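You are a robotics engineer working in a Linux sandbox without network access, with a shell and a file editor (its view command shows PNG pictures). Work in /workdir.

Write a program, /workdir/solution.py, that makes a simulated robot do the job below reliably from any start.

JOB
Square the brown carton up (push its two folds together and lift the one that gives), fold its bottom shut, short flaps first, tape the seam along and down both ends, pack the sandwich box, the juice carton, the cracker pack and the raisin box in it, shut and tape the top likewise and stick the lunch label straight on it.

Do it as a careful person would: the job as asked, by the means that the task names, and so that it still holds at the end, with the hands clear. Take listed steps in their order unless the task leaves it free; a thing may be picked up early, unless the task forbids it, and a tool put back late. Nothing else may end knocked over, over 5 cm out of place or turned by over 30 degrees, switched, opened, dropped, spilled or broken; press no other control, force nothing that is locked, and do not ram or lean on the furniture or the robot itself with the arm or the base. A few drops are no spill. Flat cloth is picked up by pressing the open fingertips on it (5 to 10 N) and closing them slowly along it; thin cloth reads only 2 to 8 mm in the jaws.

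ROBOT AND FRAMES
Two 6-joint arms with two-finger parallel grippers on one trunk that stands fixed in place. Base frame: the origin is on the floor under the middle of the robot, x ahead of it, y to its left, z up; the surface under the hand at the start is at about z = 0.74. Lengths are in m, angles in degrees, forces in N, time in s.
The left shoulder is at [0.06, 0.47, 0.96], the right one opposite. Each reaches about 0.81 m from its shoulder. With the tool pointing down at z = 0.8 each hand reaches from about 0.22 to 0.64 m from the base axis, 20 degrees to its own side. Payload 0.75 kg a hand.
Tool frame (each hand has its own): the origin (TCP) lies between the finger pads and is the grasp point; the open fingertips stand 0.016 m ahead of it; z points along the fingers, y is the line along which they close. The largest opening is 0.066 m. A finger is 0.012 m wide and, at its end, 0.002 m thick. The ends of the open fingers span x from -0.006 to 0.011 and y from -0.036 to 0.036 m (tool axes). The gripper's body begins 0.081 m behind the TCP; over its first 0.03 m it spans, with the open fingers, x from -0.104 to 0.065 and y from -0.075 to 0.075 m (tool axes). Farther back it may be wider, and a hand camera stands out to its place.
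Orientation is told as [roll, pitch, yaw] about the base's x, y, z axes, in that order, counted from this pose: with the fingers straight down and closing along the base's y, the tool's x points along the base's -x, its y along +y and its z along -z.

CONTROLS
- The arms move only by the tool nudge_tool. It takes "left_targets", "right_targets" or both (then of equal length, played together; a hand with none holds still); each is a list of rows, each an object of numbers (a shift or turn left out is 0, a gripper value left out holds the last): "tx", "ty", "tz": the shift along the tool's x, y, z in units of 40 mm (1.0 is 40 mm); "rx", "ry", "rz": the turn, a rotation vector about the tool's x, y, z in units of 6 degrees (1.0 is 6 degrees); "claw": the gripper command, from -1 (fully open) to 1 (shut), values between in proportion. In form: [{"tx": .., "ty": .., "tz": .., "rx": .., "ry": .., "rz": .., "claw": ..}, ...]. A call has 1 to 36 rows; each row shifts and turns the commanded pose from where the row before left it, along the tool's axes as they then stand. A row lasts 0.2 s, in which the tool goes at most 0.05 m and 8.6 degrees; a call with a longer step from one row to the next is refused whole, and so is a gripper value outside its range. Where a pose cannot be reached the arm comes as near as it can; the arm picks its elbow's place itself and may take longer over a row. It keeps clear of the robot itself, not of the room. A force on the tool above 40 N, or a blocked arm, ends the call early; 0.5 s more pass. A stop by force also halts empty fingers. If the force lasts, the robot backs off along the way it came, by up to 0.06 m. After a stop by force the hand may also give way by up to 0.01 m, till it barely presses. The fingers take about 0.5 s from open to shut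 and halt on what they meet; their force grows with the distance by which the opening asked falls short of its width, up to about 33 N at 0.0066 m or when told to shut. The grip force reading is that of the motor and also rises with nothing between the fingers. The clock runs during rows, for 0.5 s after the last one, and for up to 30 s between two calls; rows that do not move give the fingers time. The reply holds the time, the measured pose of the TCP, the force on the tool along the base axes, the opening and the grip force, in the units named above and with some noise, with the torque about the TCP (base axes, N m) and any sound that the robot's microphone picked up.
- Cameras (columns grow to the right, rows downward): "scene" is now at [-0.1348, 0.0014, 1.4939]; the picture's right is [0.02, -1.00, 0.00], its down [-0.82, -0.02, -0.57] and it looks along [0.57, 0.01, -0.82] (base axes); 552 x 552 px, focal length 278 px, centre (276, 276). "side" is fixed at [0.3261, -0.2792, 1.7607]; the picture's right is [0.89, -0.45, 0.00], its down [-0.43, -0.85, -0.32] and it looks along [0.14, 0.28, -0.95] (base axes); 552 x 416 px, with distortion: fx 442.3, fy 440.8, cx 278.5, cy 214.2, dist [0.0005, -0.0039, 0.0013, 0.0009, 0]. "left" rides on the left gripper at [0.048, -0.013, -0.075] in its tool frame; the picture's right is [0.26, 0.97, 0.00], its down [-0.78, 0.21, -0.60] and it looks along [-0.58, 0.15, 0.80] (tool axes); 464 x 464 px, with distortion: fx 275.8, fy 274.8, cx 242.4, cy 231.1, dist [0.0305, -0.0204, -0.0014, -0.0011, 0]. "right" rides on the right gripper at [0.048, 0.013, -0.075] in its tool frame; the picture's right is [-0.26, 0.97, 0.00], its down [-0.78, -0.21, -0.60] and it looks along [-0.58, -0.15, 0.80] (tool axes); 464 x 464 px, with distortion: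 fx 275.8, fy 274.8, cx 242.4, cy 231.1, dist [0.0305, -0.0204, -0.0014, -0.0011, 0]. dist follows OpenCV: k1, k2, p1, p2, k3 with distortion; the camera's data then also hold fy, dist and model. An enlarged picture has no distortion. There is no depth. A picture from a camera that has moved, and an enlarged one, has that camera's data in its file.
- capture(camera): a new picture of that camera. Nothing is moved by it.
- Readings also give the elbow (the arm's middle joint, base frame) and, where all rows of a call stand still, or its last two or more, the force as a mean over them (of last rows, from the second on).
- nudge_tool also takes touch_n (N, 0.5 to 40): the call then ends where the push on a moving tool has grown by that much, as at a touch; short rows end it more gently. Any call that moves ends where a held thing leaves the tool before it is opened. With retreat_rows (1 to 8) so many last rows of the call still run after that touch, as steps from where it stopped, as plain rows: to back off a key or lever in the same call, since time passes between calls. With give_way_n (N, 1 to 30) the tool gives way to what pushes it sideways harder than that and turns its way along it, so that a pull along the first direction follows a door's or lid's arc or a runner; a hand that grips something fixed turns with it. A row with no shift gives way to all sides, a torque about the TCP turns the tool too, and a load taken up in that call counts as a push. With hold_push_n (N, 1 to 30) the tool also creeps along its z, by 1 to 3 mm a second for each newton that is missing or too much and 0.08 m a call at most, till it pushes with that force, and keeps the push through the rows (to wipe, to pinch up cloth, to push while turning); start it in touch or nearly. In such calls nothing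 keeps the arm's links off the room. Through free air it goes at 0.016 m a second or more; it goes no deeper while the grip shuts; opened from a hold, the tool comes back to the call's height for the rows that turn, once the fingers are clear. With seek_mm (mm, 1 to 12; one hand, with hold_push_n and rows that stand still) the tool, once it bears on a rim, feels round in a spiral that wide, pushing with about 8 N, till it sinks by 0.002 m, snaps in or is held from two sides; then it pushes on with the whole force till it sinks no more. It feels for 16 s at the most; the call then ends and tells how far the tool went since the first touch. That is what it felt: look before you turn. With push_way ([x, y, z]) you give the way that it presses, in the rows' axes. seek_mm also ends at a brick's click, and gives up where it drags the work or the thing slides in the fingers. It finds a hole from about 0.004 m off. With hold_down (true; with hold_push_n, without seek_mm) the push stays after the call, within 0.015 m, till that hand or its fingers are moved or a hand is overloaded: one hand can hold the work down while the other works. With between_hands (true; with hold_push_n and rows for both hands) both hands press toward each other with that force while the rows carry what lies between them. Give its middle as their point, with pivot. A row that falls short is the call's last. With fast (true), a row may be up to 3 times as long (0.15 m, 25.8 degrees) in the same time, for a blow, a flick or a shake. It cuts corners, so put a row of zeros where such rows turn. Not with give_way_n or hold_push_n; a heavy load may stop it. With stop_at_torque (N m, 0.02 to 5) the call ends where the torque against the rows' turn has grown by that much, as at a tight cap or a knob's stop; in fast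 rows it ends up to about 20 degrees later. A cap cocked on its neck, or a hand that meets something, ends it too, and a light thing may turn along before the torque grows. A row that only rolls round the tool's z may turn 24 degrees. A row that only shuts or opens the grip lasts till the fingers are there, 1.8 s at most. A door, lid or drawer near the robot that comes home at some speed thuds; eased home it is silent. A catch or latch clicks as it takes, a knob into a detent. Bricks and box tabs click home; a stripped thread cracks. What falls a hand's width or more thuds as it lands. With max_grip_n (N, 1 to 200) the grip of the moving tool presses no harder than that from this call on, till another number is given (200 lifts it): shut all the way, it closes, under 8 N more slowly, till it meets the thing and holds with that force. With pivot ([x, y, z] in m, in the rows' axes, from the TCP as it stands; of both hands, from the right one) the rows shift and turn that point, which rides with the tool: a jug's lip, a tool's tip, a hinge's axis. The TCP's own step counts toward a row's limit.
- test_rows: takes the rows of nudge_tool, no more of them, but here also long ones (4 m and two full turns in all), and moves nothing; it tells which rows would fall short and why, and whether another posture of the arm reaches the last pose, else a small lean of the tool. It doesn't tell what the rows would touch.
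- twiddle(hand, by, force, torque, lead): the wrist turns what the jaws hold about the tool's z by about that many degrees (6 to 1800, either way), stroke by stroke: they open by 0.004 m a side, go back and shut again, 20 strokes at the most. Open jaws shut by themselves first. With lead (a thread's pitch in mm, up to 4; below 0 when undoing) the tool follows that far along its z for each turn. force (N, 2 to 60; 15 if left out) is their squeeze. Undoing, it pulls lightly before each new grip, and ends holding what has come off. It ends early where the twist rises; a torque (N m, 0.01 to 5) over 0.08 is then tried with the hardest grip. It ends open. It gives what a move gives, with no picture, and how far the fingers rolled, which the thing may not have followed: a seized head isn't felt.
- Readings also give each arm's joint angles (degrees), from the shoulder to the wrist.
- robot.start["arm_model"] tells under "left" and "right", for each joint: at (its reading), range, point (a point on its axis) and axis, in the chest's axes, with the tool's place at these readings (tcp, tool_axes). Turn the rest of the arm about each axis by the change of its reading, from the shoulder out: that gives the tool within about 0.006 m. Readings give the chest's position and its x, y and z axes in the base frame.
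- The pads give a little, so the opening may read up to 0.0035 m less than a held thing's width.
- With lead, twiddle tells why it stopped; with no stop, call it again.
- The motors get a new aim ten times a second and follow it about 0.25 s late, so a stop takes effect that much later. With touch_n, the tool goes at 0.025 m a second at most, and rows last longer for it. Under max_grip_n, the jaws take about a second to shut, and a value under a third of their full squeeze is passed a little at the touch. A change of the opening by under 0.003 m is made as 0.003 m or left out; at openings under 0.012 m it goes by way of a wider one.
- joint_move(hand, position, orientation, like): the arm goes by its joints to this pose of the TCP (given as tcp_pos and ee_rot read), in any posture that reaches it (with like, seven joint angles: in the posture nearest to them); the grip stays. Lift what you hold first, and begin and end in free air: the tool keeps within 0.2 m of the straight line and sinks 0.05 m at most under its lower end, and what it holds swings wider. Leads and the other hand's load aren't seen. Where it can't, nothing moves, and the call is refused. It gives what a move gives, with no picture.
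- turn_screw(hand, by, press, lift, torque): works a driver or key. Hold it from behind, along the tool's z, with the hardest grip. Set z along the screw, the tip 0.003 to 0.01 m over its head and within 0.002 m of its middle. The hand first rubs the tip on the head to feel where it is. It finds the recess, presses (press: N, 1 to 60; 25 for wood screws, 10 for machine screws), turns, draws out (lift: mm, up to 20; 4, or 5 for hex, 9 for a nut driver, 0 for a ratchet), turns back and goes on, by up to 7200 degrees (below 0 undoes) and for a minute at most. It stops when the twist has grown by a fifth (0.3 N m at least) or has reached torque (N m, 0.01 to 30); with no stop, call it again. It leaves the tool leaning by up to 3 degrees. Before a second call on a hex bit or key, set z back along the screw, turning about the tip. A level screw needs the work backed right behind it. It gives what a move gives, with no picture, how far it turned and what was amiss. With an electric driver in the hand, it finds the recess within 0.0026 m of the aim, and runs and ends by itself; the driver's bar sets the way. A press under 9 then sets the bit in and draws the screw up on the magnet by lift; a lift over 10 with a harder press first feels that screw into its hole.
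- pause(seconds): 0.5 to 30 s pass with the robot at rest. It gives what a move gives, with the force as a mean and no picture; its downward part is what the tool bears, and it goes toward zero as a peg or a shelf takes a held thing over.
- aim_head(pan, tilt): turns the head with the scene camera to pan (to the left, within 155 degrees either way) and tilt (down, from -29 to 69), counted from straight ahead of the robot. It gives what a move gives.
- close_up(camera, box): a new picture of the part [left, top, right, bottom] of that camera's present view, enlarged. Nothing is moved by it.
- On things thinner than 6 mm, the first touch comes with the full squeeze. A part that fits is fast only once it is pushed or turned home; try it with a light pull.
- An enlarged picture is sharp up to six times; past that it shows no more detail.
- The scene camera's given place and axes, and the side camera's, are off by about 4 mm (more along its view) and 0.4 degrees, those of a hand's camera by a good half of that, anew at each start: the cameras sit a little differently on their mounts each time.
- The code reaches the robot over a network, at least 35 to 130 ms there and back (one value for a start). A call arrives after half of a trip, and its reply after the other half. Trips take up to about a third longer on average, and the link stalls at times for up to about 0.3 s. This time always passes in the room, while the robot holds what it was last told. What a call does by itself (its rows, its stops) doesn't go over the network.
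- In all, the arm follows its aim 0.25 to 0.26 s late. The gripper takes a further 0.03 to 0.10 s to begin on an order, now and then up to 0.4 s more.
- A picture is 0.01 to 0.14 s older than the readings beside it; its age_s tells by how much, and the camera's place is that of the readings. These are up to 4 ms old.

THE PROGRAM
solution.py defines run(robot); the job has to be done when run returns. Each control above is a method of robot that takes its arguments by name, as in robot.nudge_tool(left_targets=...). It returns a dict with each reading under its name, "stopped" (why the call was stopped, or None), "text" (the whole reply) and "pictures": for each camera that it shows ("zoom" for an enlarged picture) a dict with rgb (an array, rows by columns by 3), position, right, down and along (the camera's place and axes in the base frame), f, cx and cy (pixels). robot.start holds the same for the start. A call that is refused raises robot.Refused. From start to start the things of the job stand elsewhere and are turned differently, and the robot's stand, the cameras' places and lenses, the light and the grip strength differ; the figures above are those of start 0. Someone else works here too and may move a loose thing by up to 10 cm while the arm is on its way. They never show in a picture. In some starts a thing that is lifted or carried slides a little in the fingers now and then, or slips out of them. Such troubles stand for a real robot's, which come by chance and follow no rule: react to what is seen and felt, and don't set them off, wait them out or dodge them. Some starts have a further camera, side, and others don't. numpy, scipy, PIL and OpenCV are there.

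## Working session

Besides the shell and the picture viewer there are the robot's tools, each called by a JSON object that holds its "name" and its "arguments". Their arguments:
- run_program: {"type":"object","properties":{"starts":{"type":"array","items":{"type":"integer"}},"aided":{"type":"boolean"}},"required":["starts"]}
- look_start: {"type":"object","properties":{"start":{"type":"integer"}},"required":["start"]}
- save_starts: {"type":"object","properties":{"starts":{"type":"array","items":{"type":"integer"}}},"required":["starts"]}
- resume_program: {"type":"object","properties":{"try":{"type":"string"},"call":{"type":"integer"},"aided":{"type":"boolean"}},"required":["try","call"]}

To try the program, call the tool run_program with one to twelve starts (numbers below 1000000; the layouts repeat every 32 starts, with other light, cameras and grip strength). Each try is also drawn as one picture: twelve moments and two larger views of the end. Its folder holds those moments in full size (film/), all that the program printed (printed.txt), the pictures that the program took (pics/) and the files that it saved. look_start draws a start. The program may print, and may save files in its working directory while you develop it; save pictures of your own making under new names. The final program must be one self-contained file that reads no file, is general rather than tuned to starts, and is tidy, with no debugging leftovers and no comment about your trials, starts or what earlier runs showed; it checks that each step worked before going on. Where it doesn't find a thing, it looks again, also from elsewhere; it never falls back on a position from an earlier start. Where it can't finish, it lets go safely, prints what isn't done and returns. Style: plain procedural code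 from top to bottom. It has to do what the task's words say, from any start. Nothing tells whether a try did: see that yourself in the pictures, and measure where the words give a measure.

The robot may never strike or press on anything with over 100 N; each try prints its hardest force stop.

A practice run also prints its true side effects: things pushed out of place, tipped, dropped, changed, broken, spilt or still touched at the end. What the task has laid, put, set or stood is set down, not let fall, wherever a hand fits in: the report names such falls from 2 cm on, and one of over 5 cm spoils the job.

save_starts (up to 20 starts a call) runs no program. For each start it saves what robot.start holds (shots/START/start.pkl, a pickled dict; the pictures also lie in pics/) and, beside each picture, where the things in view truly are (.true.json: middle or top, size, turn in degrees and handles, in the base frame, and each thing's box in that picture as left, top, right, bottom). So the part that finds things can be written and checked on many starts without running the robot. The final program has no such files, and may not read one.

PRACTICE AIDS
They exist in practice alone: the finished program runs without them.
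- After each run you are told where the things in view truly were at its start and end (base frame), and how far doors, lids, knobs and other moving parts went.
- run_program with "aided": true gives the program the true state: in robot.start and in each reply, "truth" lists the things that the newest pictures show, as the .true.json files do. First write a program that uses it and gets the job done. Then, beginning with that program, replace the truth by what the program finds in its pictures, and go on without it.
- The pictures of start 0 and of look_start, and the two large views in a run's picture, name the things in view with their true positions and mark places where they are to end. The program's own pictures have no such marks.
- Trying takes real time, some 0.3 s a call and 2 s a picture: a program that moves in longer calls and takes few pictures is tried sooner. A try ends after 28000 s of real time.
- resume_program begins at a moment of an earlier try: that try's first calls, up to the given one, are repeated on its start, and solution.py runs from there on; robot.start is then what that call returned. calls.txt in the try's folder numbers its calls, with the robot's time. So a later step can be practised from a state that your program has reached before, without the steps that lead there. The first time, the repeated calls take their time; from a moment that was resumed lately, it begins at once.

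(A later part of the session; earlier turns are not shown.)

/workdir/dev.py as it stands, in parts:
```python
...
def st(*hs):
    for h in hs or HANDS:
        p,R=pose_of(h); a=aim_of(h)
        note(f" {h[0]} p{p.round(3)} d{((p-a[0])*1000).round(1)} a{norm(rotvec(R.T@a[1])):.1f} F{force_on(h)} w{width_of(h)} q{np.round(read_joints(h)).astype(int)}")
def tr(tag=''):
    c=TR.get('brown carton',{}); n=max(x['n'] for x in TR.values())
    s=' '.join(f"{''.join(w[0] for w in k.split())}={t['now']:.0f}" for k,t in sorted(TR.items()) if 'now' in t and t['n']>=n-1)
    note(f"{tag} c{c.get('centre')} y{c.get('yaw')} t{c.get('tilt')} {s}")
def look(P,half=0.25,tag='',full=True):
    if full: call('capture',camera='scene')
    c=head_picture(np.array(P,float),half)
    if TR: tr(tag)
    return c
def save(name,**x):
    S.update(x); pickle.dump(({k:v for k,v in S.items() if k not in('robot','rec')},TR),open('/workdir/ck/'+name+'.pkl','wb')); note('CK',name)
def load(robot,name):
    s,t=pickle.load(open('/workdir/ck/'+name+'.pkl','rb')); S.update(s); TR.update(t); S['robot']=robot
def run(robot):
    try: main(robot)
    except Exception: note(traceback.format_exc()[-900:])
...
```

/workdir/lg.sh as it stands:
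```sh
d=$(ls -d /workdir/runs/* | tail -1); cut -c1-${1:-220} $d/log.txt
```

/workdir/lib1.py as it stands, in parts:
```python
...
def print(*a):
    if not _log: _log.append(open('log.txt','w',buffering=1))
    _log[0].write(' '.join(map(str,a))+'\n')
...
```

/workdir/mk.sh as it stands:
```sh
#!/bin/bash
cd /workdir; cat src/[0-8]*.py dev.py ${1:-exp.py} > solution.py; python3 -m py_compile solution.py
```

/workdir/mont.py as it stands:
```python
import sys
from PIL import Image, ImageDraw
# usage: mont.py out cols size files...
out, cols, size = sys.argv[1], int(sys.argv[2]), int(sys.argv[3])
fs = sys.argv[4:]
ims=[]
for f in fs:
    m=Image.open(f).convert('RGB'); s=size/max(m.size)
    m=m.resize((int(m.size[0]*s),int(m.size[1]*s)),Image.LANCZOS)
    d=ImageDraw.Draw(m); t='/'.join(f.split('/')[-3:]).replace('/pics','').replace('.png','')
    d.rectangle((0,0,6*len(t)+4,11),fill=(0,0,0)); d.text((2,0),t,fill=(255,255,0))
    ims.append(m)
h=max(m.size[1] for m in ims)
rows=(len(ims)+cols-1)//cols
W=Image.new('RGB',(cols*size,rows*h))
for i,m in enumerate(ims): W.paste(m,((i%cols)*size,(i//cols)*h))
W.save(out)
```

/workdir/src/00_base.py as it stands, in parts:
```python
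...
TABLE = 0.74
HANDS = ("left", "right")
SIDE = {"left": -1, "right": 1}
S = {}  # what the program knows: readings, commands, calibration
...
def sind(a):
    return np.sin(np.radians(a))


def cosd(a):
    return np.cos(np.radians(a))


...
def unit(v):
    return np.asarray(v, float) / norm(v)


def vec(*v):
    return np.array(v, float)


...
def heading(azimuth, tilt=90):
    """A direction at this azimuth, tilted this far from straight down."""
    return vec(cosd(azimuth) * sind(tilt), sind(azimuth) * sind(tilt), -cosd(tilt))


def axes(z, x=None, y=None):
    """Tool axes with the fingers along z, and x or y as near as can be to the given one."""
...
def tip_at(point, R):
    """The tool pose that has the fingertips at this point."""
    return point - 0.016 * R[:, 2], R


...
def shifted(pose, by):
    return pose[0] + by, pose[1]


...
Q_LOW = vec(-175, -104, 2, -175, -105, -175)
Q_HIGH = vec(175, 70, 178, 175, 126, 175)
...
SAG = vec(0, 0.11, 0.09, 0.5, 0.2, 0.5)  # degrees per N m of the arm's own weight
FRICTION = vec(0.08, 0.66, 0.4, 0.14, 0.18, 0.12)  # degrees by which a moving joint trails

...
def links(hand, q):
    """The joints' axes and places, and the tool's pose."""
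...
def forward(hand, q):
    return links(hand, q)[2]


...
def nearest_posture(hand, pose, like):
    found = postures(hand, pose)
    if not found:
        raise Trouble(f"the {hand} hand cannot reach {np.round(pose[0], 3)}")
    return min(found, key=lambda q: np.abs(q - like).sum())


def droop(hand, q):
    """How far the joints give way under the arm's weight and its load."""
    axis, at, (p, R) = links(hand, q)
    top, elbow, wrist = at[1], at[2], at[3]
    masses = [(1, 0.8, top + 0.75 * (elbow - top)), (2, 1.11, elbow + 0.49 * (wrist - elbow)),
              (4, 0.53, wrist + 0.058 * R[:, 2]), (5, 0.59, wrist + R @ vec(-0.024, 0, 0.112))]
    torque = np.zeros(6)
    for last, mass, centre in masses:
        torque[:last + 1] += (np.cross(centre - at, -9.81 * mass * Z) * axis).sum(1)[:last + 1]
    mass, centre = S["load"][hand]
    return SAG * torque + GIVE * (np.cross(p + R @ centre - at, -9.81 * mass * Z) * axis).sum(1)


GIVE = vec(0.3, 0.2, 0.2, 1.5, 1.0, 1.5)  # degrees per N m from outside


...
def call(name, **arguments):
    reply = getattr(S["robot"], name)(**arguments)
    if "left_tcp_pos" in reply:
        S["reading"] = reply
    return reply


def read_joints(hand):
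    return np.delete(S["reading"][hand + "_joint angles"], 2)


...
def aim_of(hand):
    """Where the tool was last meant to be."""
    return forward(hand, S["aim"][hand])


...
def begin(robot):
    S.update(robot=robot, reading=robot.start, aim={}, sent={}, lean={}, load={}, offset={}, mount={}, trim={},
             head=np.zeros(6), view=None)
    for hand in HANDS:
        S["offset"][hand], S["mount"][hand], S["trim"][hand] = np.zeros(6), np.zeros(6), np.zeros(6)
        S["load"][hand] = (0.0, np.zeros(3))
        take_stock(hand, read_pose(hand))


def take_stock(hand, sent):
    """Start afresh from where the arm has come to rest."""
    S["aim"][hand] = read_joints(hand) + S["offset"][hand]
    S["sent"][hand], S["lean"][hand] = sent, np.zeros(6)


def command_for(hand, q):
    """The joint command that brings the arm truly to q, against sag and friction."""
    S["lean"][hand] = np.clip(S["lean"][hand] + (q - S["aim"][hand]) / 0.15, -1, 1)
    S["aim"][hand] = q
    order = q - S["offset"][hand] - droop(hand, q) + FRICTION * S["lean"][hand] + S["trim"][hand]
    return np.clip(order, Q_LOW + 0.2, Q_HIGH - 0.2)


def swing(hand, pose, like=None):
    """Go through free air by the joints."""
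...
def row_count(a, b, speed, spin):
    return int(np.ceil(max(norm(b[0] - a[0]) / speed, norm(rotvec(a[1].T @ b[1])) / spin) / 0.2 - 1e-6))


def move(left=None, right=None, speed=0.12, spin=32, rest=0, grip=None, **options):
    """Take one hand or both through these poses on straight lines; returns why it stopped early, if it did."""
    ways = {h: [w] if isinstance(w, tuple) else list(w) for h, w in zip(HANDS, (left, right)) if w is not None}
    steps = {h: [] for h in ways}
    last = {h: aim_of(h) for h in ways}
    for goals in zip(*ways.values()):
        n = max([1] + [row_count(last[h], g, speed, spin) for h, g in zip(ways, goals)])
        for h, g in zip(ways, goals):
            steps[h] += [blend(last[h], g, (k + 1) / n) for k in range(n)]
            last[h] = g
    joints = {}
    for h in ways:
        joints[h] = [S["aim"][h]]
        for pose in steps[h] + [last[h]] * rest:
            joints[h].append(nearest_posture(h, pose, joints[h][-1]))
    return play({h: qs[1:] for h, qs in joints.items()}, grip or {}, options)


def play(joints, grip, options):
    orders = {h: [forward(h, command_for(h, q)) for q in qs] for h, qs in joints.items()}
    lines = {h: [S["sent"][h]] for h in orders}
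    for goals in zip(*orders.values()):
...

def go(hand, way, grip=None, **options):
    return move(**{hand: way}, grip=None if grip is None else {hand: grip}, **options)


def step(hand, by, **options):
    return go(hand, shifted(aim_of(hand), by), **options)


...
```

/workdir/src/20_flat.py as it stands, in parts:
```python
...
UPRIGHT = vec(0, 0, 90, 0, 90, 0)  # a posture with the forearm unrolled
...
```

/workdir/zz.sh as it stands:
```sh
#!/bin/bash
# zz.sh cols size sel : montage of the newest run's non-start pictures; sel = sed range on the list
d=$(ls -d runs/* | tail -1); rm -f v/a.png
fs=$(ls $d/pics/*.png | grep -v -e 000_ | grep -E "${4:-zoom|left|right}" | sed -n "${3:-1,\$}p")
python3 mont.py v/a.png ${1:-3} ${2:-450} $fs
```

```bash
cd /workdir && cat > give2.py <<'EOF'
import pickle,numpy as np,glob
exec(open('src/00_base.py').read())
np.set_printoptions(precision=2,suppress=True,linewidth=200)
S['load']={h:(0,np.zeros(3)) for h in HANDS}
rows=[]
for f in ['runs/009_start13/rec.pkl','runs/010_start13/rec.pkl','runs/011_start13/rec.pkl']:
    rec=pickle.load(open(f,'rb'))
    for (n,_,r),(_,sent,_) in zip(rec,rec[1:]):
        if r.get('stopped') or n<47: continue
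        for h in HANDS:
            q=np.delete(r[h+'_joint angles'],2)
            try: qc=nearest_posture(h,sent[h],q)
            except Exception: continue
            ax,at,(p,R)=links(h,q)
            F=np.array(r[h+'_ft_force']);M=np.array(r[h+'_moment'])
            tau=(np.cross(p-at,F)*ax).sum(1)+ax@M
            d=q-qc-droop(h,q)
            rows.append((f[5:8],n,h[0],d,tau,M))
D=np.array([r[3] for r in rows]);T=np.array([r[4] for r in rows])
for j in range(6):
    k=np.polyfit(T[:,j],D[:,j],1); print(j,k,np.std(D[:,j]-np.polyval(k,T[:,j])).round(2),np.std(D[:,j]).round(2))
for r in rows:
    if np.abs(r[3]).max()>2.5: print(r[:3],r[3],r[4],r[5])
EOF
python3 give2.py
```

```text
0 [ 0.76 -0.11] 0.59 1.48
1 [ 0.24 -0.37] 0.54 0.75
2 [0.2  0.01] 0.19 0.54
3 [ 0.64 -0.03] 0.3 0.49
4 [0.08 0.13] 0.26 0.28
5 [ 4.89 -0.19] 0.5 0.75
('010', 67, 'r') [-3.38  0.76  1.06 -1.36  0.38 -2.32] [-4.28  3.42  4.37 -2.03  1.35 -0.37] [ 0.01 -0.04  0.37]
('010', 70, 'l') [-3.95 -0.77  0.48 -0.97 -0.11  0.06] [-5.17 -1.29  3.63 -1.29  0.45  0.19] [0.03 0.02 0.2 ]
('010', 70, 'r') [-6.72 -1.34  1.32 -2.22  0.85 -4.62] [-7.75 -1.69  5.56 -3.25  4.6  -0.64] [-0.05  0.31  0.74]
('010', 76, 'l') [-4.55 -0.87  0.48 -0.77 -0.21  0.56] [-0.19  0.03  0.27  0.03  0.23  0.07] [-0.11  0.19 -0.02]
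('011', 68, 'r') [-4.17  0.32  1.23 -1.1   0.55 -0.48] [-5.7   5.01  4.93 -1.39  1.86 -0.02] [-0.22  0.23  0.02]
('011', 70, 'r') [-4.31  0.13  0.93 -1.19  0.76 -0.7 ] [-5.7   4.45  5.5  -1.54  2.11 -0.03] [-0.01 -0.07  0.02]
('011', 72, 'r') [-3.64 -1.68  0.33 -1.41  0.78 -0.88] [-4.74 -0.74  1.5  -1.51  1.15 -0.35] [-0.47  0.04  0.28]
('011', 82, 'r') [-4.08  0.02  1.36 -0.77  0.46 -1.74] [-5.18  4.98  5.41 -1.33  1.94 -0.09] [ 0.06 -0.09  0.09]
('011', 84, 'r') [-4.3  -0.13  1.21 -0.79  0.47 -1.16] [-5.72  3.16  3.91 -1.46  1.49 -0.03] [ 0.06 -0.05  0.03]
('011', 86, 'r') [-3.75 -1.75  0.3  -0.69  0.91 -2.1 ] [-4.94 -0.89  1.54 -1.46  1.21 -0.31] [-0.36  0.09  0.27]
```

```bash
cd /workdir && python3 - <<'EOF'
s=open('src/00_base.py').read()
s=s.replace('''    mass, centre = S["load"][hand]
    return SAG * torque + GIVE * (np.cross(p + R @ centre - at, -9.81 * mass * Z) * axis).sum(1)


GIVE = vec(0.3, 0.2, 0.2, 1.5, 1.0, 1.5)  # degrees per N m from outside
''','''    mass, centre = S["load"][hand]
    outside = np.cross(p + R @ centre - at, -9.81 * mass * Z) - np.cross(p + R @ S["point"][hand] - at, S["push"][hand])
    return SAG * torque + GIVE * (outside * axis).sum(1)
''')
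s=s.replace('''FRICTION = vec(''','''GIVE = vec(0.76, 0.22, 0.24, 0.65, 0.2, 5.5)  # degrees per N m from outside
FRICTION = vec(''')
s=s.replace('''             head=np.zeros(6), view=None)''','''             push={}, point={}, order={}, head=np.zeros(6), view=None)''')
s=s.replace('''        S["load"][hand] = (0.0, np.zeros(3))
''','''        S["load"][hand], S["point"][hand] = (0.0, np.zeros(3)), 0.016 * Z
''')
s=s.replace('''    S["sent"][hand], S["lean"][hand] = sent, np.zeros(6)
''','''    S["sent"][hand], S["lean"][hand], S["push"][hand] = sent, np.zeros(6), np.zeros(3)
    S["order"][hand] = read_joints(hand)
''')
s=s.replace('''    S["lean"][hand] = np.clip(S["lean"][hand] + (q - S["aim"][hand]) / 0.15, -1, 1)
    S["aim"][hand] = q
    order = q - S["offset"][hand] - droop(hand, q) + FRICTION * S["lean"][hand] + S["trim"][hand]
    return np.clip(order, Q_LOW + 0.2, Q_HIGH - 0.2)
''','''    order = q - S["offset"][hand] - droop(hand, q) + S["trim"][hand]
    S["lean"][hand] = np.clip(S["lean"][hand] + (order - S["order"][hand]) / 0.15, -1, 1)
    S["aim"][hand], S["order"][hand] = q, order
    return np.clip(order + FRICTION * S["lean"][hand], Q_LOW + 0.2, Q_HIGH - 0.2)
''')
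s=s.replace('''def move(left=None, right=None, speed=0.12, spin=32, rest=0, grip=None, **options):''','''def move(left=None, right=None, speed=0.12, spin=32, rest=0, grip=None, push=None, least=1, **options):''')
s=s.replace('''n = max([1] + [row_count(last[h], g, speed, spin)''','''n = max([least] + [row_count(last[h], g, speed, spin)''')
s=s.replace('''    joints = {}
    for h in ways:
        joints[h] = [S["aim"][h]]
        for pose in steps[h] + [last[h]] * rest:
            joints[h].append(nearest_posture(h, pose, joints[h][-1]))
    return play({h: qs[1:] for h, qs in joints.items()}, grip or {}, options)


def play(joints, grip, options):
    orders = {h: [forward(h, command_for(h, q)) for q in qs] for h, qs in joints.items()}
''','''    joints, orders = {}, {}
    for h in ways:
        joints[h] = [S["aim"][h]]
        for pose in steps[h]:
            joints[h].append(nearest_posture(h, pose, joints[h][-1]))
    for h in ways:
        orders[h] = []
        pushes = np.linspace(S["push"][h], (push or {}).get(h, S["push"][h]), len(joints[h]))
        for q, S["push"][h] in zip(joints[h][1:], pushes[1:]):
            orders[h].append(forward(h, command_for(h, q)))
        orders[h] += orders[h][-1:] * rest
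    return play(orders, grip or {}, options)


def play(orders, grip, options):
''')
s=s.replace('''def go(hand, way, grip=None, **options):
    return move(**{hand: way}, grip=None if grip is None else {hand: grip}, **options)
''','''def go(hand, way, grip=None, push=None, **options):
    return move(**{hand: way}, grip=None if grip is None else {hand: grip}, push=None if push is None else {hand: push}, **options)
''')
open('src/00_base.py','w').write(s)
s=open('dev.py').read()
s=s.replace('''S.update(s); TR.update(t); S['robot']=robot
''','''S.update(s); TR.update(t); S['robot']=robot
    if 'push' not in S: S.update(push={h:np.zeros(3) for h in HANDS},point={h:0.016*Z for h in HANDS},order={h:S['aim'][h]-S['offset'][h] for h in HANDS})
''')
s=s.replace('''    s=' '.join(f"{''.join(w[0] for w in k.split())}={t['now']:.0f}" for k,t in sorted(TR.items()) if 'now' in t and t['n']>=n-1)''','''    s=' '.join(f"{''.join(w[0] for w in k.split())}={t['now']:.0f}" for k,t in sorted(TR.items()) if 'now' in t and t['n']>=n-1 and abs(t['now'])>0.9 and k not in('back wall',))''')
open('dev.py','w').write(s)
EOF
cat > exp.py <<'EOF'
def flatpose():
    c=TR['brown carton']; u=heading(c['yaw']); return vec(c['centre'][0],c['centre'][1],TABLE)+0.075*u,u
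def trial(tag,tl,zl,tr_,zr,F):
    look(vec(0.41,0,0.78),0.28,'start '+tag); M,u=flatpose(); w=np.cross(Z,u)
    def ori(hand,tilt):
        s=SIDE[hand]; z=unit(-Z*cosd(tilt)-s*u*sind(tilt)+0.1*X)
        return axes(z,x=-w)
    RL,RR=ori('left',tl),ori('right',tr_)
    L=lambda d,z: tip_at(M-(0.18+d)*u+z*Z,RL); R=lambda d,z: tip_at(M+(0.18+d)*u+z*Z,RR)
    swing('left',L(0.015,0.08),UPRIGHT); swing('right',R(0.015,0.08),UPRIGHT)
    move(L(0.015,zl),R(0.015,zr),grip={'left':0,'right':0},speed=0.08); st()
    move(L(0,zl),R(0,zr),speed=0.03)
    for f in (12,F):
        move(L(0,zl),R(0,zr),push={'left':f*u,'right':-f*u},least=6,rest=4); st(); look(M+0.03*Z,0.24,f,False)
    for up in (0.01,0.03):
        go('right',R(0,zr+up),speed=0.03,rest=4); st('right'); look(M+0.03*Z,0.24,up,False)
    if TR['left wall']['now']>5: save('a'); return True
    go('right',R(0,zr),speed=0.04)
    move(L(0.015,zl+0.002),R(0.015,zr+0.002),speed=0.05,push={'left':0*u,'right':0*u},least=6)
    move(L(0.015,0.1),R(0.015,0.1))
def main(robot):
    load(robot,'b')
    move(shifted(aim_of('left'),0.1*Z),shifted(aim_of('right'),0.1*Z))
    trial('a',20,0.002,15,0.009,22) or trial('b',20,0.002,15,0.007,26)
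EOF
./mk.sh
```

```text
(no output)
```

{"name": "resume_program", "arguments": {"try": "009_start13", "call": 59, "aided": true}}

```text
start 13: the program ran to its end; ended at 89 s after 15 calls; force stops 0; side effects: lunch carton is still touched; lunch carton back is still touched; lunch carton left is still touched; picture: runs/012_start13/film.png
truly, at the start (base frame, m): brown carton middle [0.434, 0.088, 0.742], turned -79.0 degrees; sandwich box middle [0.519, 0.501, 0.764], turned 3.0 degrees; brown carton inside top [0.391, 0.079, 0.818], turned -79.0 degrees; juice carton middle [0.524, 0.423, 0.763], turned 3.0 degrees; cracker pack middle [0.527, 0.35, 0.758], turned 3.0 degrees; raisin box middle [0.531, 0.28, 0.755], turned 3.0 degrees; lunch label middle [0.506, -0.289, 0.815], turned -84.0 degrees; brown carton back bottom flap middle [0.375, -0.076, 0.751], turned to 0.0 degrees (shut 90.0, open 0.0); brown carton back wall middle [0.462, -0.06, 0.751], turned to 178.0 degrees (shut 90.0, open 0.0); brown carton front bottom flap middle [0.347, 0.071, 0.742], turned to 0.0 degrees (shut 90.0, open 0.0); brown carton left bottom flap middle [0.345, 0.102, 0.748], turned to 0.0 degrees (shut 90.0, open 0.0); brown carton left wall middle [0.429, 0.117, 0.748], turned to 2.0 degrees (shut 90.0, open 0.0); brown carton back top flap middle [0.549, -0.043, 0.751], turned to 0.0 degrees (shut 90.0, open 0.0); brown carton front top flap middle [0.522, 0.104, 0.742], turned to 0.0 degrees (shut 90.0, open 0.0); brown carton left top flap middle [0.512, 0.133, 0.748], turned to 0.0 degrees (shut 90.0, open 0.0); lunch tray middle [0.525, 0.393, 0.745], turned 3.0 degrees
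truly, at the end (base frame, m): brown carton middle [0.41, 0.087, 0.743], turned -90.0 degrees; sandwich box middle [0.519, 0.501, 0.764], turned 3.0 degrees; brown carton inside top [0.365, 0.087, 0.82], turned -90.0 degrees; juice carton middle [0.524, 0.423, 0.763], turned 3.0 degrees; cracker pack middle [0.527, 0.35, 0.758], turned 3.0 degrees; raisin box middle [0.531, 0.28, 0.755], turned 3.0 degrees; lunch label middle [0.506, -0.289, 0.815], turned -84.0 degrees; brown carton left wall middle [0.41, 0.12, 0.766], turned to 14.8 degrees (shut 90.0, open 0.0); brown carton right wall middle [0.409, -0.091, 0.76], turned to 14.8 degrees (shut 90.0, open 0.0); brown carton back wall middle [0.409, -0.058, 0.783], turned to 165.2 degrees (shut 90.0, open 0.0); brown carton left bottom flap middle [0.325, 0.12, 0.766], turned to 0.0 degrees (shut 90.0, open 0.0); brown carton left top flap middle [0.495, 0.12, 0.766], turned to 0.0 degrees (shut 90.0, open 0.0); brown carton right bottom flap middle [0.325, -0.091, 0.76], turned to -0.0 degrees (shut 90.0, open 0.0); brown carton back top flap middle [0.498, -0.058, 0.783], turned to 0.0 degrees (shut 90.0, open 0.0); brown carton front bottom flap middle [0.321, 0.087, 0.743], turned to 0.1 degrees (shut 90.0, open 0.0); brown carton back bottom flap middle [0.321, -0.058, 0.783], turned to 0.0 degrees (shut 90.0, open 0.0)
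truly, parts that move: brown carton back bottom flap turns from 90 (shut) to 0 (open) degrees: 0 at the start, 0 to 0 on the way, 0 at the end; brown carton back wall turns from 90 (shut) to 0 (open) degrees: 178 at the start, 165.2 to 178 on the way, 165.2 at the end; brown carton front bottom flap turns from 90 (shut) to 0 (open) degrees: 0 at the start, 0 to 0.1 on the way, 0.1 at the end; brown carton left bottom flap turns from 90 (shut) to 0 (open) degrees: 0 at the start, 0 to 0 on the way, 0 at the end; brown carton left wall turns from 90 (shut) to 0 (open) degrees: 2 at the start, 2 to 14.8 on the way, 14.8 at the end; brown carton back top flap turns from 90 (shut) to 0 (open) degrees: 0 at the start, 0 to 0 on the way, 0 at the end; brown carton front top flap turns from 90 (shut) to 0 (open) degrees: 0 at the start, 0 to 0.1 on the way, 0.1 at the end; brown carton left top flap turns from 90 (shut) to 0 (open) degrees: 0 at the start, 0 to 0 on the way, 0 at the end
```

```bash
cd /workdir && ./lg.sh; ./zz.sh 4 450
```

```text
[62] start a c[0.408, 0.085, 0.742] y-90.0 t0 lw=2 rw=2
[65]  l p[0.407 0.21  0.758] d[ 0.4 -0.1  1.2] a0.2 F[ 1.2 -0.6  3.1] w0.0 q[ 31  31 114  32  25   1]
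[65]  r p[ 0.407 -0.189  0.766] d[0.8 0.3 1.4] a0.2 F[2.1 0.3 3.2] w0.0 q[ 35  31 109  21  26  22]
[67]  l p[0.408 0.195 0.758] d[ 1.6 -0.3  1.3] a1.0 F[-0.7 11.7 -3.8] w0.0 q[ 33  32 112  30  25   4]
[67]  r p[ 0.407 -0.175  0.766] d[ 0.9 -0.9  1.3] a0.4 F[  0.5 -12.8  -2.9] w0.0 q[ 37  32 107  19  27  24]
[68] 12 c[0.409, 0.09, 0.743] y-90.0 t0 lw=2 rw=2
[69]  l p[0.409 0.196 0.758] d[2.8 0.6 1.4] a1.1 F[-0.4 22.9 -5.3] w0.0 q[ 33  32 112  29  25   4]
[69]  r p[ 0.41  -0.174  0.768] d[3.3 0.3 3.2] a1.0 F[  1.4 -21.2  -1.7] w0.0 q[ 37  32 106  19  27  24]
[70] 22 c[0.41, 0.09, 0.743] y-90.0 t0 lw=3 rw=3
[71]  r p[ 0.409 -0.175  0.774] d[ 2.6 -1.  -0.6] a0.9 F[  2.  -20.2  -5.6] w0.0 q[ 37  31 106  18  28  26]
[72] 0.01 c[0.41, 0.089, 0.743] y-90.0 t1 lw=6 rw=6
[73]  r p[ 0.409 -0.173  0.797] d[2.3 1.5 2.2] a0.9 F[  0.7 -19.7  -3. ] w0.0 q[ 37  28 106  17  31  27]
[74] 0.03 c[0.41, 0.087, 0.743] y-90.0 t1 lw=15 rw=15
[74] CK a
```

```bash
cd /workdir && cat > exp.py <<'EOF'
def flatpose():
    c=TR['brown carton']; u=heading(c['yaw']); return vec(c['centre'][0],c['centre'][1],TABLE)+0.075*u,u
def main(robot):
    load(robot,'a')
    M,u=flatpose(); B=M+0.03*u+0.004*Z; RR=aim_of('right')[1]; L=aim_of('left')
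    def C(a): 
        low=0.02*np.clip((a-30)/50,0,1)
        return tip_at(B+0.15*(cosd(a)*u+sind(a)*Z)+0.004*sind(a)*u-low*Z,RR)
    move([L]*3,[C(a) for a in (18,24,30)],push={'left':8*u,'right':-8*u},speed=0.06); st(); look(M+0.06*Z,0.26,30,False)
    move([L]*3,[C(a) for a in (40,50,60)],push={'left':3*u,'right':-3*u},speed=0.06); st(); look(M+0.06*Z,0.26,60,False)
    move([L]*3,[C(a) for a in (70,80,90)],push={'left':1*u,'right':-1*u},speed=0.06); st(); look(M+0.06*Z,0.26,90,False)
    save('b2')
    step('right',0.09*u,speed=0.04,push=0*u); look(M+0.06*Z,0.26,'free',False)
    call('pause',seconds=10); look(M+0.06*Z,0.26,'free',False)
EOF
./mk.sh
```

```text
(no output)
```

{"name": "resume_program", "arguments": {"try": "012_start13", "call": 74, "aided": true}}

```text
start 13: the program ran to its end; ended at 109 s after 10 calls; force stops 0; side effects: none; picture: runs/013_start13/film.png
truly, at the start (base frame, m): brown carton middle [0.434, 0.088, 0.742], turned -79.0 degrees; sandwich box middle [0.519, 0.501, 0.764], turned 3.0 degrees; brown carton inside top [0.391, 0.079, 0.818], turned -79.0 degrees; juice carton middle [0.524, 0.423, 0.763], turned 3.0 degrees; cracker pack middle [0.527, 0.35, 0.758], turned 3.0 degrees; raisin box middle [0.531, 0.28, 0.755], turned 3.0 degrees; lunch label middle [0.506, -0.289, 0.815], turned -84.0 degrees; brown carton back bottom flap middle [0.375, -0.076, 0.751], turned to 0.0 degrees (shut 90.0, open 0.0); brown carton back wall middle [0.462, -0.06, 0.751], turned to 178.0 degrees (shut 90.0, open 0.0); brown carton front bottom flap middle [0.347, 0.071, 0.742], turned to 0.0 degrees (shut 90.0, open 0.0); brown carton left bottom flap middle [0.345, 0.102, 0.748], turned to 0.0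 degrees (shut 90.0, open 0.0); brown carton left wall middle [0.429, 0.117, 0.748], turned to 2.0 degrees (shut 90.0, open 0.0); brown carton back top flap middle [0.549, -0.043, 0.751], turned to 0.0 degrees (shut 90.0, open 0.0); brown carton front top flap middle [0.522, 0.104, 0.742], turned to 0.0 degrees (shut 90.0, open 0.0); brown carton left top flap middle [0.512, 0.133, 0.748], turned to 0.0 degrees (shut 90.0, open 0.0); lunch tray middle [0.525, 0.393, 0.745], turned 3.0 degrees
truly, at the end (base frame, m): brown carton middle [0.409, 0.092, 0.742], turned -90.0 degrees; sandwich box middle [0.519, 0.501, 0.764], turned 3.0 degrees; brown carton inside top [0.364, 0.092, 0.818], turned -90.0 degrees; juice carton middle [0.524, 0.423, 0.763], turned 3.0 degrees; cracker pack middle [0.527, 0.35, 0.758], turned 3.0 degrees; raisin box middle [0.531, 0.28, 0.755], turned 3.0 degrees; lunch label middle [0.506, -0.289, 0.815], turned -84.0 degrees; brown carton left wall middle [0.409, 0.13, 0.776], turned to 24.1 degrees (shut 90.0, open 0.0); brown carton back wall middle [0.409, -0.044, 0.807], turned to 155.9 degrees (shut 90.0, open 0.0); brown carton left bottom flap middle [0.324, 0.13, 0.776], turned to 0.0 degrees (shut 90.0, open 0.0); brown carton left top flap middle [0.494, 0.13, 0.776], turned to 0.0 degrees (shut 90.0, open 0.0); brown carton back top flap middle [0.498, -0.045, 0.807], turned to 0.0 degrees (shut 90.0, open 0.0); brown carton back bottom flap middle [0.32, -0.044, 0.807], turned to 0.0 degrees (shut 90.0, open 0.0); brown carton front bottom flap middle [0.32, 0.093, 0.742], turned to 0.1 degrees (shut 90.0, open 0.0); brown carton front top flap middle [0.498, 0.092, 0.742], turned to 0.2 degrees (shut 90.0, open 0.0); brown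 carton right bottom flap middle [0.324, -0.082, 0.773], turned to -0.0 degrees (shut 90.0, open 0.0)
truly, parts that move: brown carton back bottom flap turns from 90 (shut) to 0 (open) degrees: 0 at the start, 0 to 0 on the way, 0 at the end; brown carton back wall turns from 90 (shut) to 0 (open) degrees: 178 at the start, 109.1 to 178 on the way, 155.9 at the end; brown carton front bottom flap turns from 90 (shut) to 0 (open) degrees: 0 at the start, 0 to 0.1 on the way, 0.1 at the end; brown carton left bottom flap turns from 90 (shut) to 0 (open) degrees: 0 at the start, 0 to 0 on the way, 0 at the end; brown carton left wall turns from 90 (shut) to 0 (open) degrees: 2 at the start, 2 to 70.9 on the way, 24.1 at the end; brown carton back top flap turns from 90 (shut) to 0 (open) degrees: 0 at the start, 0 to 0 on the way, 0 at the end; brown carton front top flap turns from 90 (shut) to 0 (open) degrees: 0 at the start, 0 to 0.2 on the way, 0.2 at the end; brown carton left top flap turns from 90 (shut) to 0 (open) degrees: 0 at the start, 0 to 0 on the way, 0 at the end
```

```bash
cd /workdir && ./lg.sh; ./zz.sh 3 450
```

```text
[75]  l p[0.405 0.194 0.757] d[-1.6 -1.6  0.3] a1.2 F[-0.2  6.8  2.8] w0.0 q[ 33  32 112  30  25   4]
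[75]  r p[ 0.413 -0.157  0.836] d[ 4.1 -3.3  1.7] a0.3 F[ 1.7 -7.6 -3.8] w0.0 q[ 38  25 101  14  38  32]
[76] 30 c[0.408, 0.087, 0.742] y-89.0 t0 lw=30 rw=30
[77]  l p[0.405 0.195 0.757] d[-1.2 -0.9  0.1] a0.4 F[2.1 1.9 6.5] w0.0 q[ 33  32 112  30  25   4]
[77]  r p[ 0.418 -0.109  0.885] d[ 9.6 -8.1  7.9] a1.0 F[ -8.3 -13.2   6.5] w0.0 q[43 26 89 10 48 42]
[78] 60 c[0.41, 0.087, 0.742] y-88.0 t0 lw=58 rw=58
[79]  l p[0.407 0.201 0.757] d[ 1.   5.5 -0.1] a3.3 F[-5.   8.1 11.3] w0.0 q[ 32  32 112  31  26   6]
[79]  r p[ 0.454 -0.071  0.9  ] d[ 45.8 -44.4  10.9] a4.6 F[ -7.9 -29.4  12. ] w0.0 q[44 34 71  5 57 49]
[80] 90 c[0.427, 0.093, 0.742] y-80.0 t0 lw=71 rw=71
[80] CK b2
[82] free c[0.409, 0.092, 0.746] y-90.0 t3 lw=49 rw=49
[84] free c[0.409, 0.092, 0.742] y-90.0 t0 lw=24 rw=24
```

View /workdir/v/a.png

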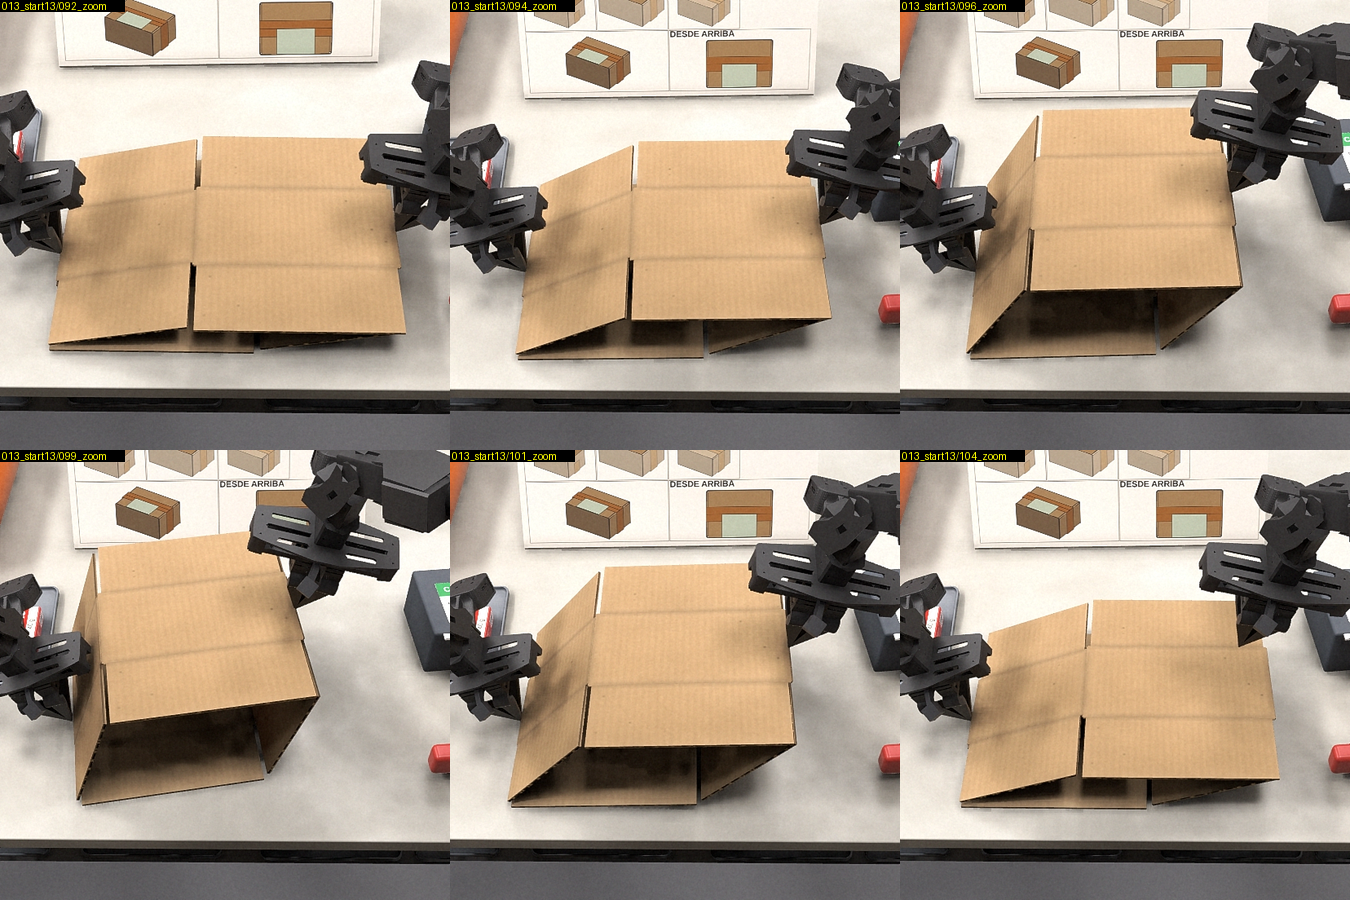

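```bash
cd /workdir && python3 mont.py v/a.png 3 464 runs/004_start0/pics/{007,009,010,013,015,016}_right.png; python3 -c "
import json,glob
for s in range(16):
  for c in ('side','scene','right'):
    t=json.load(open(f'shots/{s}/pics/000_{c}.true.json'))
    ts=t['things'] if isinstance(t,dict) else t
    g=[x for x in ts if 'gun' in x['name'] or 'tape' in x['name']]
    if g: print(s,[{k:v for k,v in x.items() if k in ('centre','yaw') or s==0} for x in g]); break
"
```

```text
12 [{'centre': [0.315, -0.28, 0.769], 'yaw': -92.0}]
```

View /workdir/v/a.png

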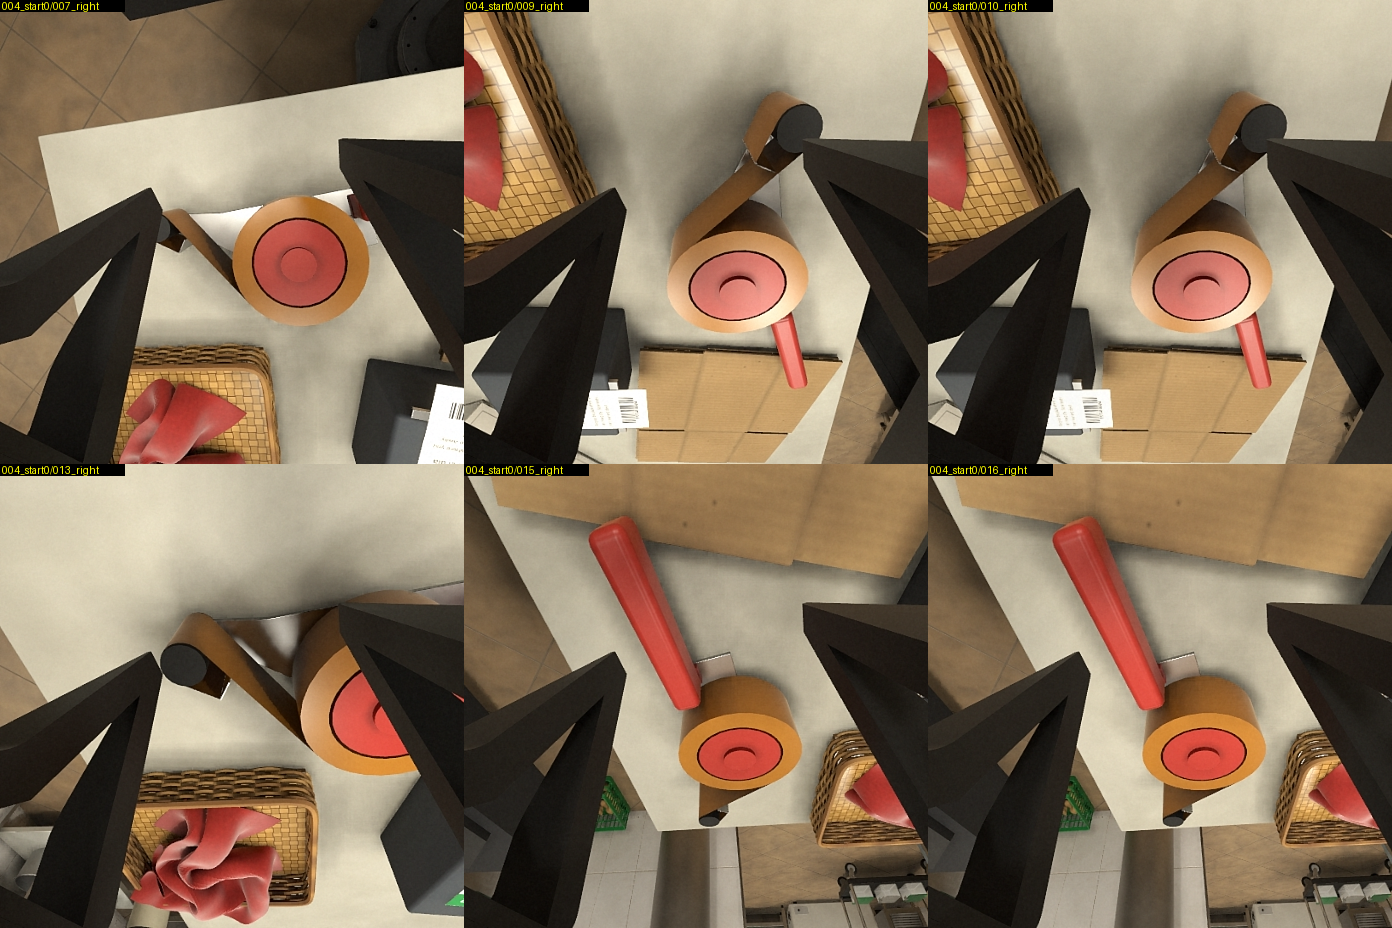

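```bash
cd /workdir && cat > exp.py <<'EOF'
def frame():
    c=TR['brown carton']; u=heading(c['yaw']); return vec(c['centre'][0],c['centre'][1],TABLE),u,np.cross(Z,u)
def main(robot):
    load(robot,'b2')
    step('right',0.16*u0+0.0*Z,speed=0.05,push=0*Z)
    step('left',-0.02*u0+0.1*Z,push=0*Z)
    call('pause',seconds=2); look(vec(0.41,0.03,0.8),0.26,'free')
    O,u,w=frame(); B=O+0.105*u+0.004*Z
    RL=axes(w*sind(52)-Z*cosd(52),x=Z)
    P=O-0.11*w+0.02*u
    swing('left',tip_at(P-0.04*w+0.05*Z,RL)); st('left')
    go('left',[tip_at(P-0.03*w+0.015*Z,RL),tip_at(P+0.011*Z,RL)],speed=0.06); go('left',aim_of('left'),push=-8*Z,least=4,grip=0.04); st('left')
    look(O+0.06*Z,0.26,'held',False)
    RR=axes(unit(-Z*cosd(25)-u*sind(25)+0.25*X),x=-w)
    def C(a,off=0): return tip_at(B+0.125*(cosd(a)*u+sind(a)*Z)+(0.008+off)*(sind(a)*u-cosd(a)*Z),RR)
    a0=TR['left wall']['now']
    go('right',[tip_at(B+0.19*u+0.1*Z,RR),tip_at(B+0.17*u+0.03*Z,RR)])
    for top in (90,115,135):
        go('right',[C(a) for a in np.linspace(a0,top,8)],speed=0.07); st(); look(O+0.06*Z,0.26,top,False)
        go('right',[C(a,0.01) for a in np.linspace(top,top-70,8)],speed=0.07); look(O+0.06*Z,0.26,'back',False)
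        call('pause',seconds=8); look(O+0.06*Z,0.26,'later',False); a0=top-65
    save('c')
u0=-Y
EOF
./mk.sh
```

```text
(no output)
```

{"name": "resume_program", "arguments": {"try": "013_start13", "call": 80, "aided": true}}

```text
start 13: the program ran to its end; ended at 103 s after 6 calls; force stops 0; side effects: none; picture: runs/014_start13/film.png
truly, at the start (base frame, m): brown carton middle [0.434, 0.088, 0.742], turned -79.0 degrees; sandwich box middle [0.519, 0.501, 0.764], turned 3.0 degrees; brown carton inside top [0.391, 0.079, 0.818], turned -79.0 degrees; juice carton middle [0.524, 0.423, 0.763], turned 3.0 degrees; cracker pack middle [0.527, 0.35, 0.758], turned 3.0 degrees; raisin box middle [0.531, 0.28, 0.755], turned 3.0 degrees; lunch label middle [0.506, -0.289, 0.815], turned -84.0 degrees; brown carton back bottom flap middle [0.375, -0.076, 0.751], turned to 0.0 degrees (shut 90.0, open 0.0); brown carton back wall middle [0.462, -0.06, 0.751], turned to 178.0 degrees (shut 90.0, open 0.0); brown carton front bottom flap middle [0.347, 0.071, 0.742], turned to 0.0 degrees (shut 90.0, open 0.0); brown carton left bottom flap middle [0.345, 0.102, 0.748], turned to 0.0 degrees (shut 90.0, open 0.0); brown carton left wall middle [0.429, 0.117, 0.748], turned to 2.0 degrees (shut 90.0, open 0.0); brown carton back top flap middle [0.549, -0.043, 0.751], turned to 0.0 degrees (shut 90.0, open 0.0); brown carton front top flap middle [0.522, 0.104, 0.742], turned to 0.0 degrees (shut 90.0, open 0.0); brown carton left top flap middle [0.512, 0.133, 0.748], turned to 0.0 degrees (shut 90.0, open 0.0); lunch tray middle [0.525, 0.393, 0.745], turned 3.0 degrees
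truly, at the end (base frame, m): brown carton middle [0.409, 0.092, 0.742], turned -90.0 degrees; sandwich box middle [0.519, 0.501, 0.764], turned 3.0 degrees; brown carton inside top [0.364, 0.092, 0.818], turned -90.0 degrees; juice carton middle [0.524, 0.423, 0.763], turned 3.0 degrees; cracker pack middle [0.527, 0.35, 0.758], turned 3.0 degrees; raisin box middle [0.531, 0.28, 0.755], turned 3.0 degrees; lunch label middle [0.506, -0.289, 0.815], turned -84.0 degrees; brown carton left wall middle [0.409, 0.129, 0.776], turned to 24.0 degrees (shut 90.0, open 0.0); brown carton left bottom flap middle [0.324, 0.13, 0.776], turned to 0.0 degrees (shut 90.0, open 0.0); brown carton left top flap middle [0.494, 0.128, 0.776], turned to 0.0 degrees (shut 90.0, open 0.0); brown carton right wall middle [0.408, -0.083, 0.772], turned to 24.0 degrees (shut 90.0, open 0.0); brown carton back wall middle [0.408, -0.045, 0.807], turned to 156.0 degrees (shut 90.0, open 0.0); brown carton right bottom flap middle [0.323, -0.082, 0.772], turned to -0.0 degrees (shut 90.0, open 0.0); brown carton back top flap middle [0.497, -0.046, 0.807], turned to 0.0 degrees (shut 90.0, open 0.0); brown carton back bottom flap middle [0.319, -0.045, 0.807], turned to 0.0 degrees (shut 90.0, open 0.0); brown carton front bottom flap middle [0.32, 0.092, 0.742], turned to 0.1 degrees (shut 90.0, open 0.0)
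truly, parts that move: brown carton back bottom flap turns from 90 (shut) to 0 (open) degrees: 0 at the start, 0 to 0 on the way, 0 at the end; brown carton back wall turns from 90 (shut) to 0 (open) degrees: 178 at the start, 109.1 to 178 on the way, 156 at the end; brown carton front bottom flap turns from 90 (shut) to 0 (open) degrees: 0 at the start, 0 to 0.1 on the way, 0.1 at the end; brown carton left bottom flap turns from 90 (shut) to 0 (open) degrees: 0 at the start, 0 to 0 on the way, 0 at the end; brown carton left wall turns from 90 (shut) to 0 (open) degrees: 2 at the start, 2 to 70.9 on the way, 24 at the end; brown carton back top flap turns from 90 (shut) to 0 (open) degrees: 0 at the start, 0 to 0 on the way, 0 at the end; brown carton front top flap turns from 90 (shut) to 0 (open) degrees: 0 at the start, 0 to 0.2 on the way, 0.2 at the end; brown carton left top flap turns from 90 (shut) to 0 (open) degrees: 0 at the start, 0 to 0 on the way, 0 at the end
```

```bash
cd /workdir && ./lg.sh; ./zz.sh 4 350
```

```text
[85] free c[0.409, 0.092, 0.742] y-90.0 t0 lw=24 rw=24
[86] Traceback (most recent call last):
  File "solution.py", line 706, in run
    try: main(robot)
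         ~~~~^^^^^^^
  File "solution.py", line 719, in main
    swing('left',tip_at(P-0.04*w+0.05*Z,RL)); st('left')
    ~~~~~^^^^^^^^^^^^^^^^^^^^^^^^^^^^^^^^^^^
  File "solution.py", line 255, in swing
    reply = call("joint_move", hand=hand, position=p.tolist(), orientation=angles.tolist(),
                 like=np.insert(order, 2, 0).tolist())
  File "solution.py", line 677, in call
    r=_call(name,**k); _truth(r)
  File "solution.py", line 187, in call
    reply = getattr(S["robot"], name)(**arguments)
    return self._answer()
           ~~~~~~~~~~~~^^
Refused: it found no way there; nothing moved
```

View /workdir/v/a.png

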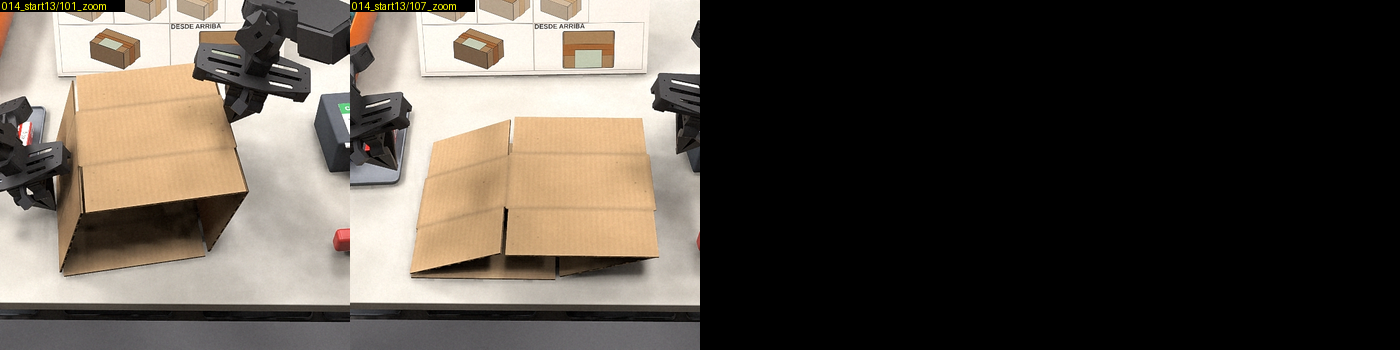

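```bash
cd /workdir && cat > exp.py <<'EOF'
def frame():
    c=TR['brown carton']; u=heading(c['yaw']); return vec(c['centre'][0],c['centre'][1],TABLE),u,np.cross(Z,u)
def main(robot):
    load(robot,'a')
    O,u,w=frame(); B=O+0.105*u+0.004*Z; A=O-0.105*u+0.002*Z
    def ori(t,fw=0.1): return axes(unit(-Z*cosd(t)+u*sind(t)+fw*X),x=-w)
    def L(a): return tip_at(A,ori(np.interp(a,(15,70),(20,36)),0.15))
    def C(a,off=0):
        R=ori(np.interp(a,(15,75),(-15,15)),np.interp(a,(15,75),(0.1,0.4))); low=np.interp(a,(25,70),(0,0.02))
        corner=B+0.15*(cosd(a)*u+sind(a)*Z)+0.004*(sind(a)*u-cosd(a)*Z)
        return tip_at(corner+low*R[:,2]+(0.003+0.3*low+off)*unit(np.cross(R[:,2],w))*-np.sign(np.cross(R[:,2],w)@-u),R)
    def both(angles,f): move([L(a) for a in angles],[C(a) for a in angles],push={'left':f*u,'right':-f*u},speed=0.06); st(); look(O+0.07*Z,0.26,angles[-1],False)
    both((18,24,30),8); both((40,50,60),3); both((70,78),2)
    go('right',C(78),push=-5*Z-1.5*u,least=4)
    go('left',[shifted(L(78),-0.02*u+0.02*Z),shifted(L(78),-0.1*u+0.15*Z)],push=0*Z); look(O+0.07*Z,0.26,'alone',False)
    save('c')
    go('right',[C(a) for a in np.linspace(80,100,4)],speed=0.06,push=-5*Z); st('right'); look(O+0.07*Z,0.26,100,False)
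    go('right',[C(a) for a in np.linspace(105,120,4)],speed=0.06,push=-2*Z); st('right'); look(O+0.07*Z,0.26,120,False)
    go('right',C(120),push=0*Z,least=3)
    go('right',[C(a,0.01) for a in np.linspace(115,60,8)],speed=0.06); look(O+0.07*Z,0.26,'back',False)
    step('right',0.05*u+0.08*Z); call('pause',seconds=8); look(O+0.07*Z,0.26,'later',False)
    save('d')
EOF
./mk.sh
```

```text
(no output)
```

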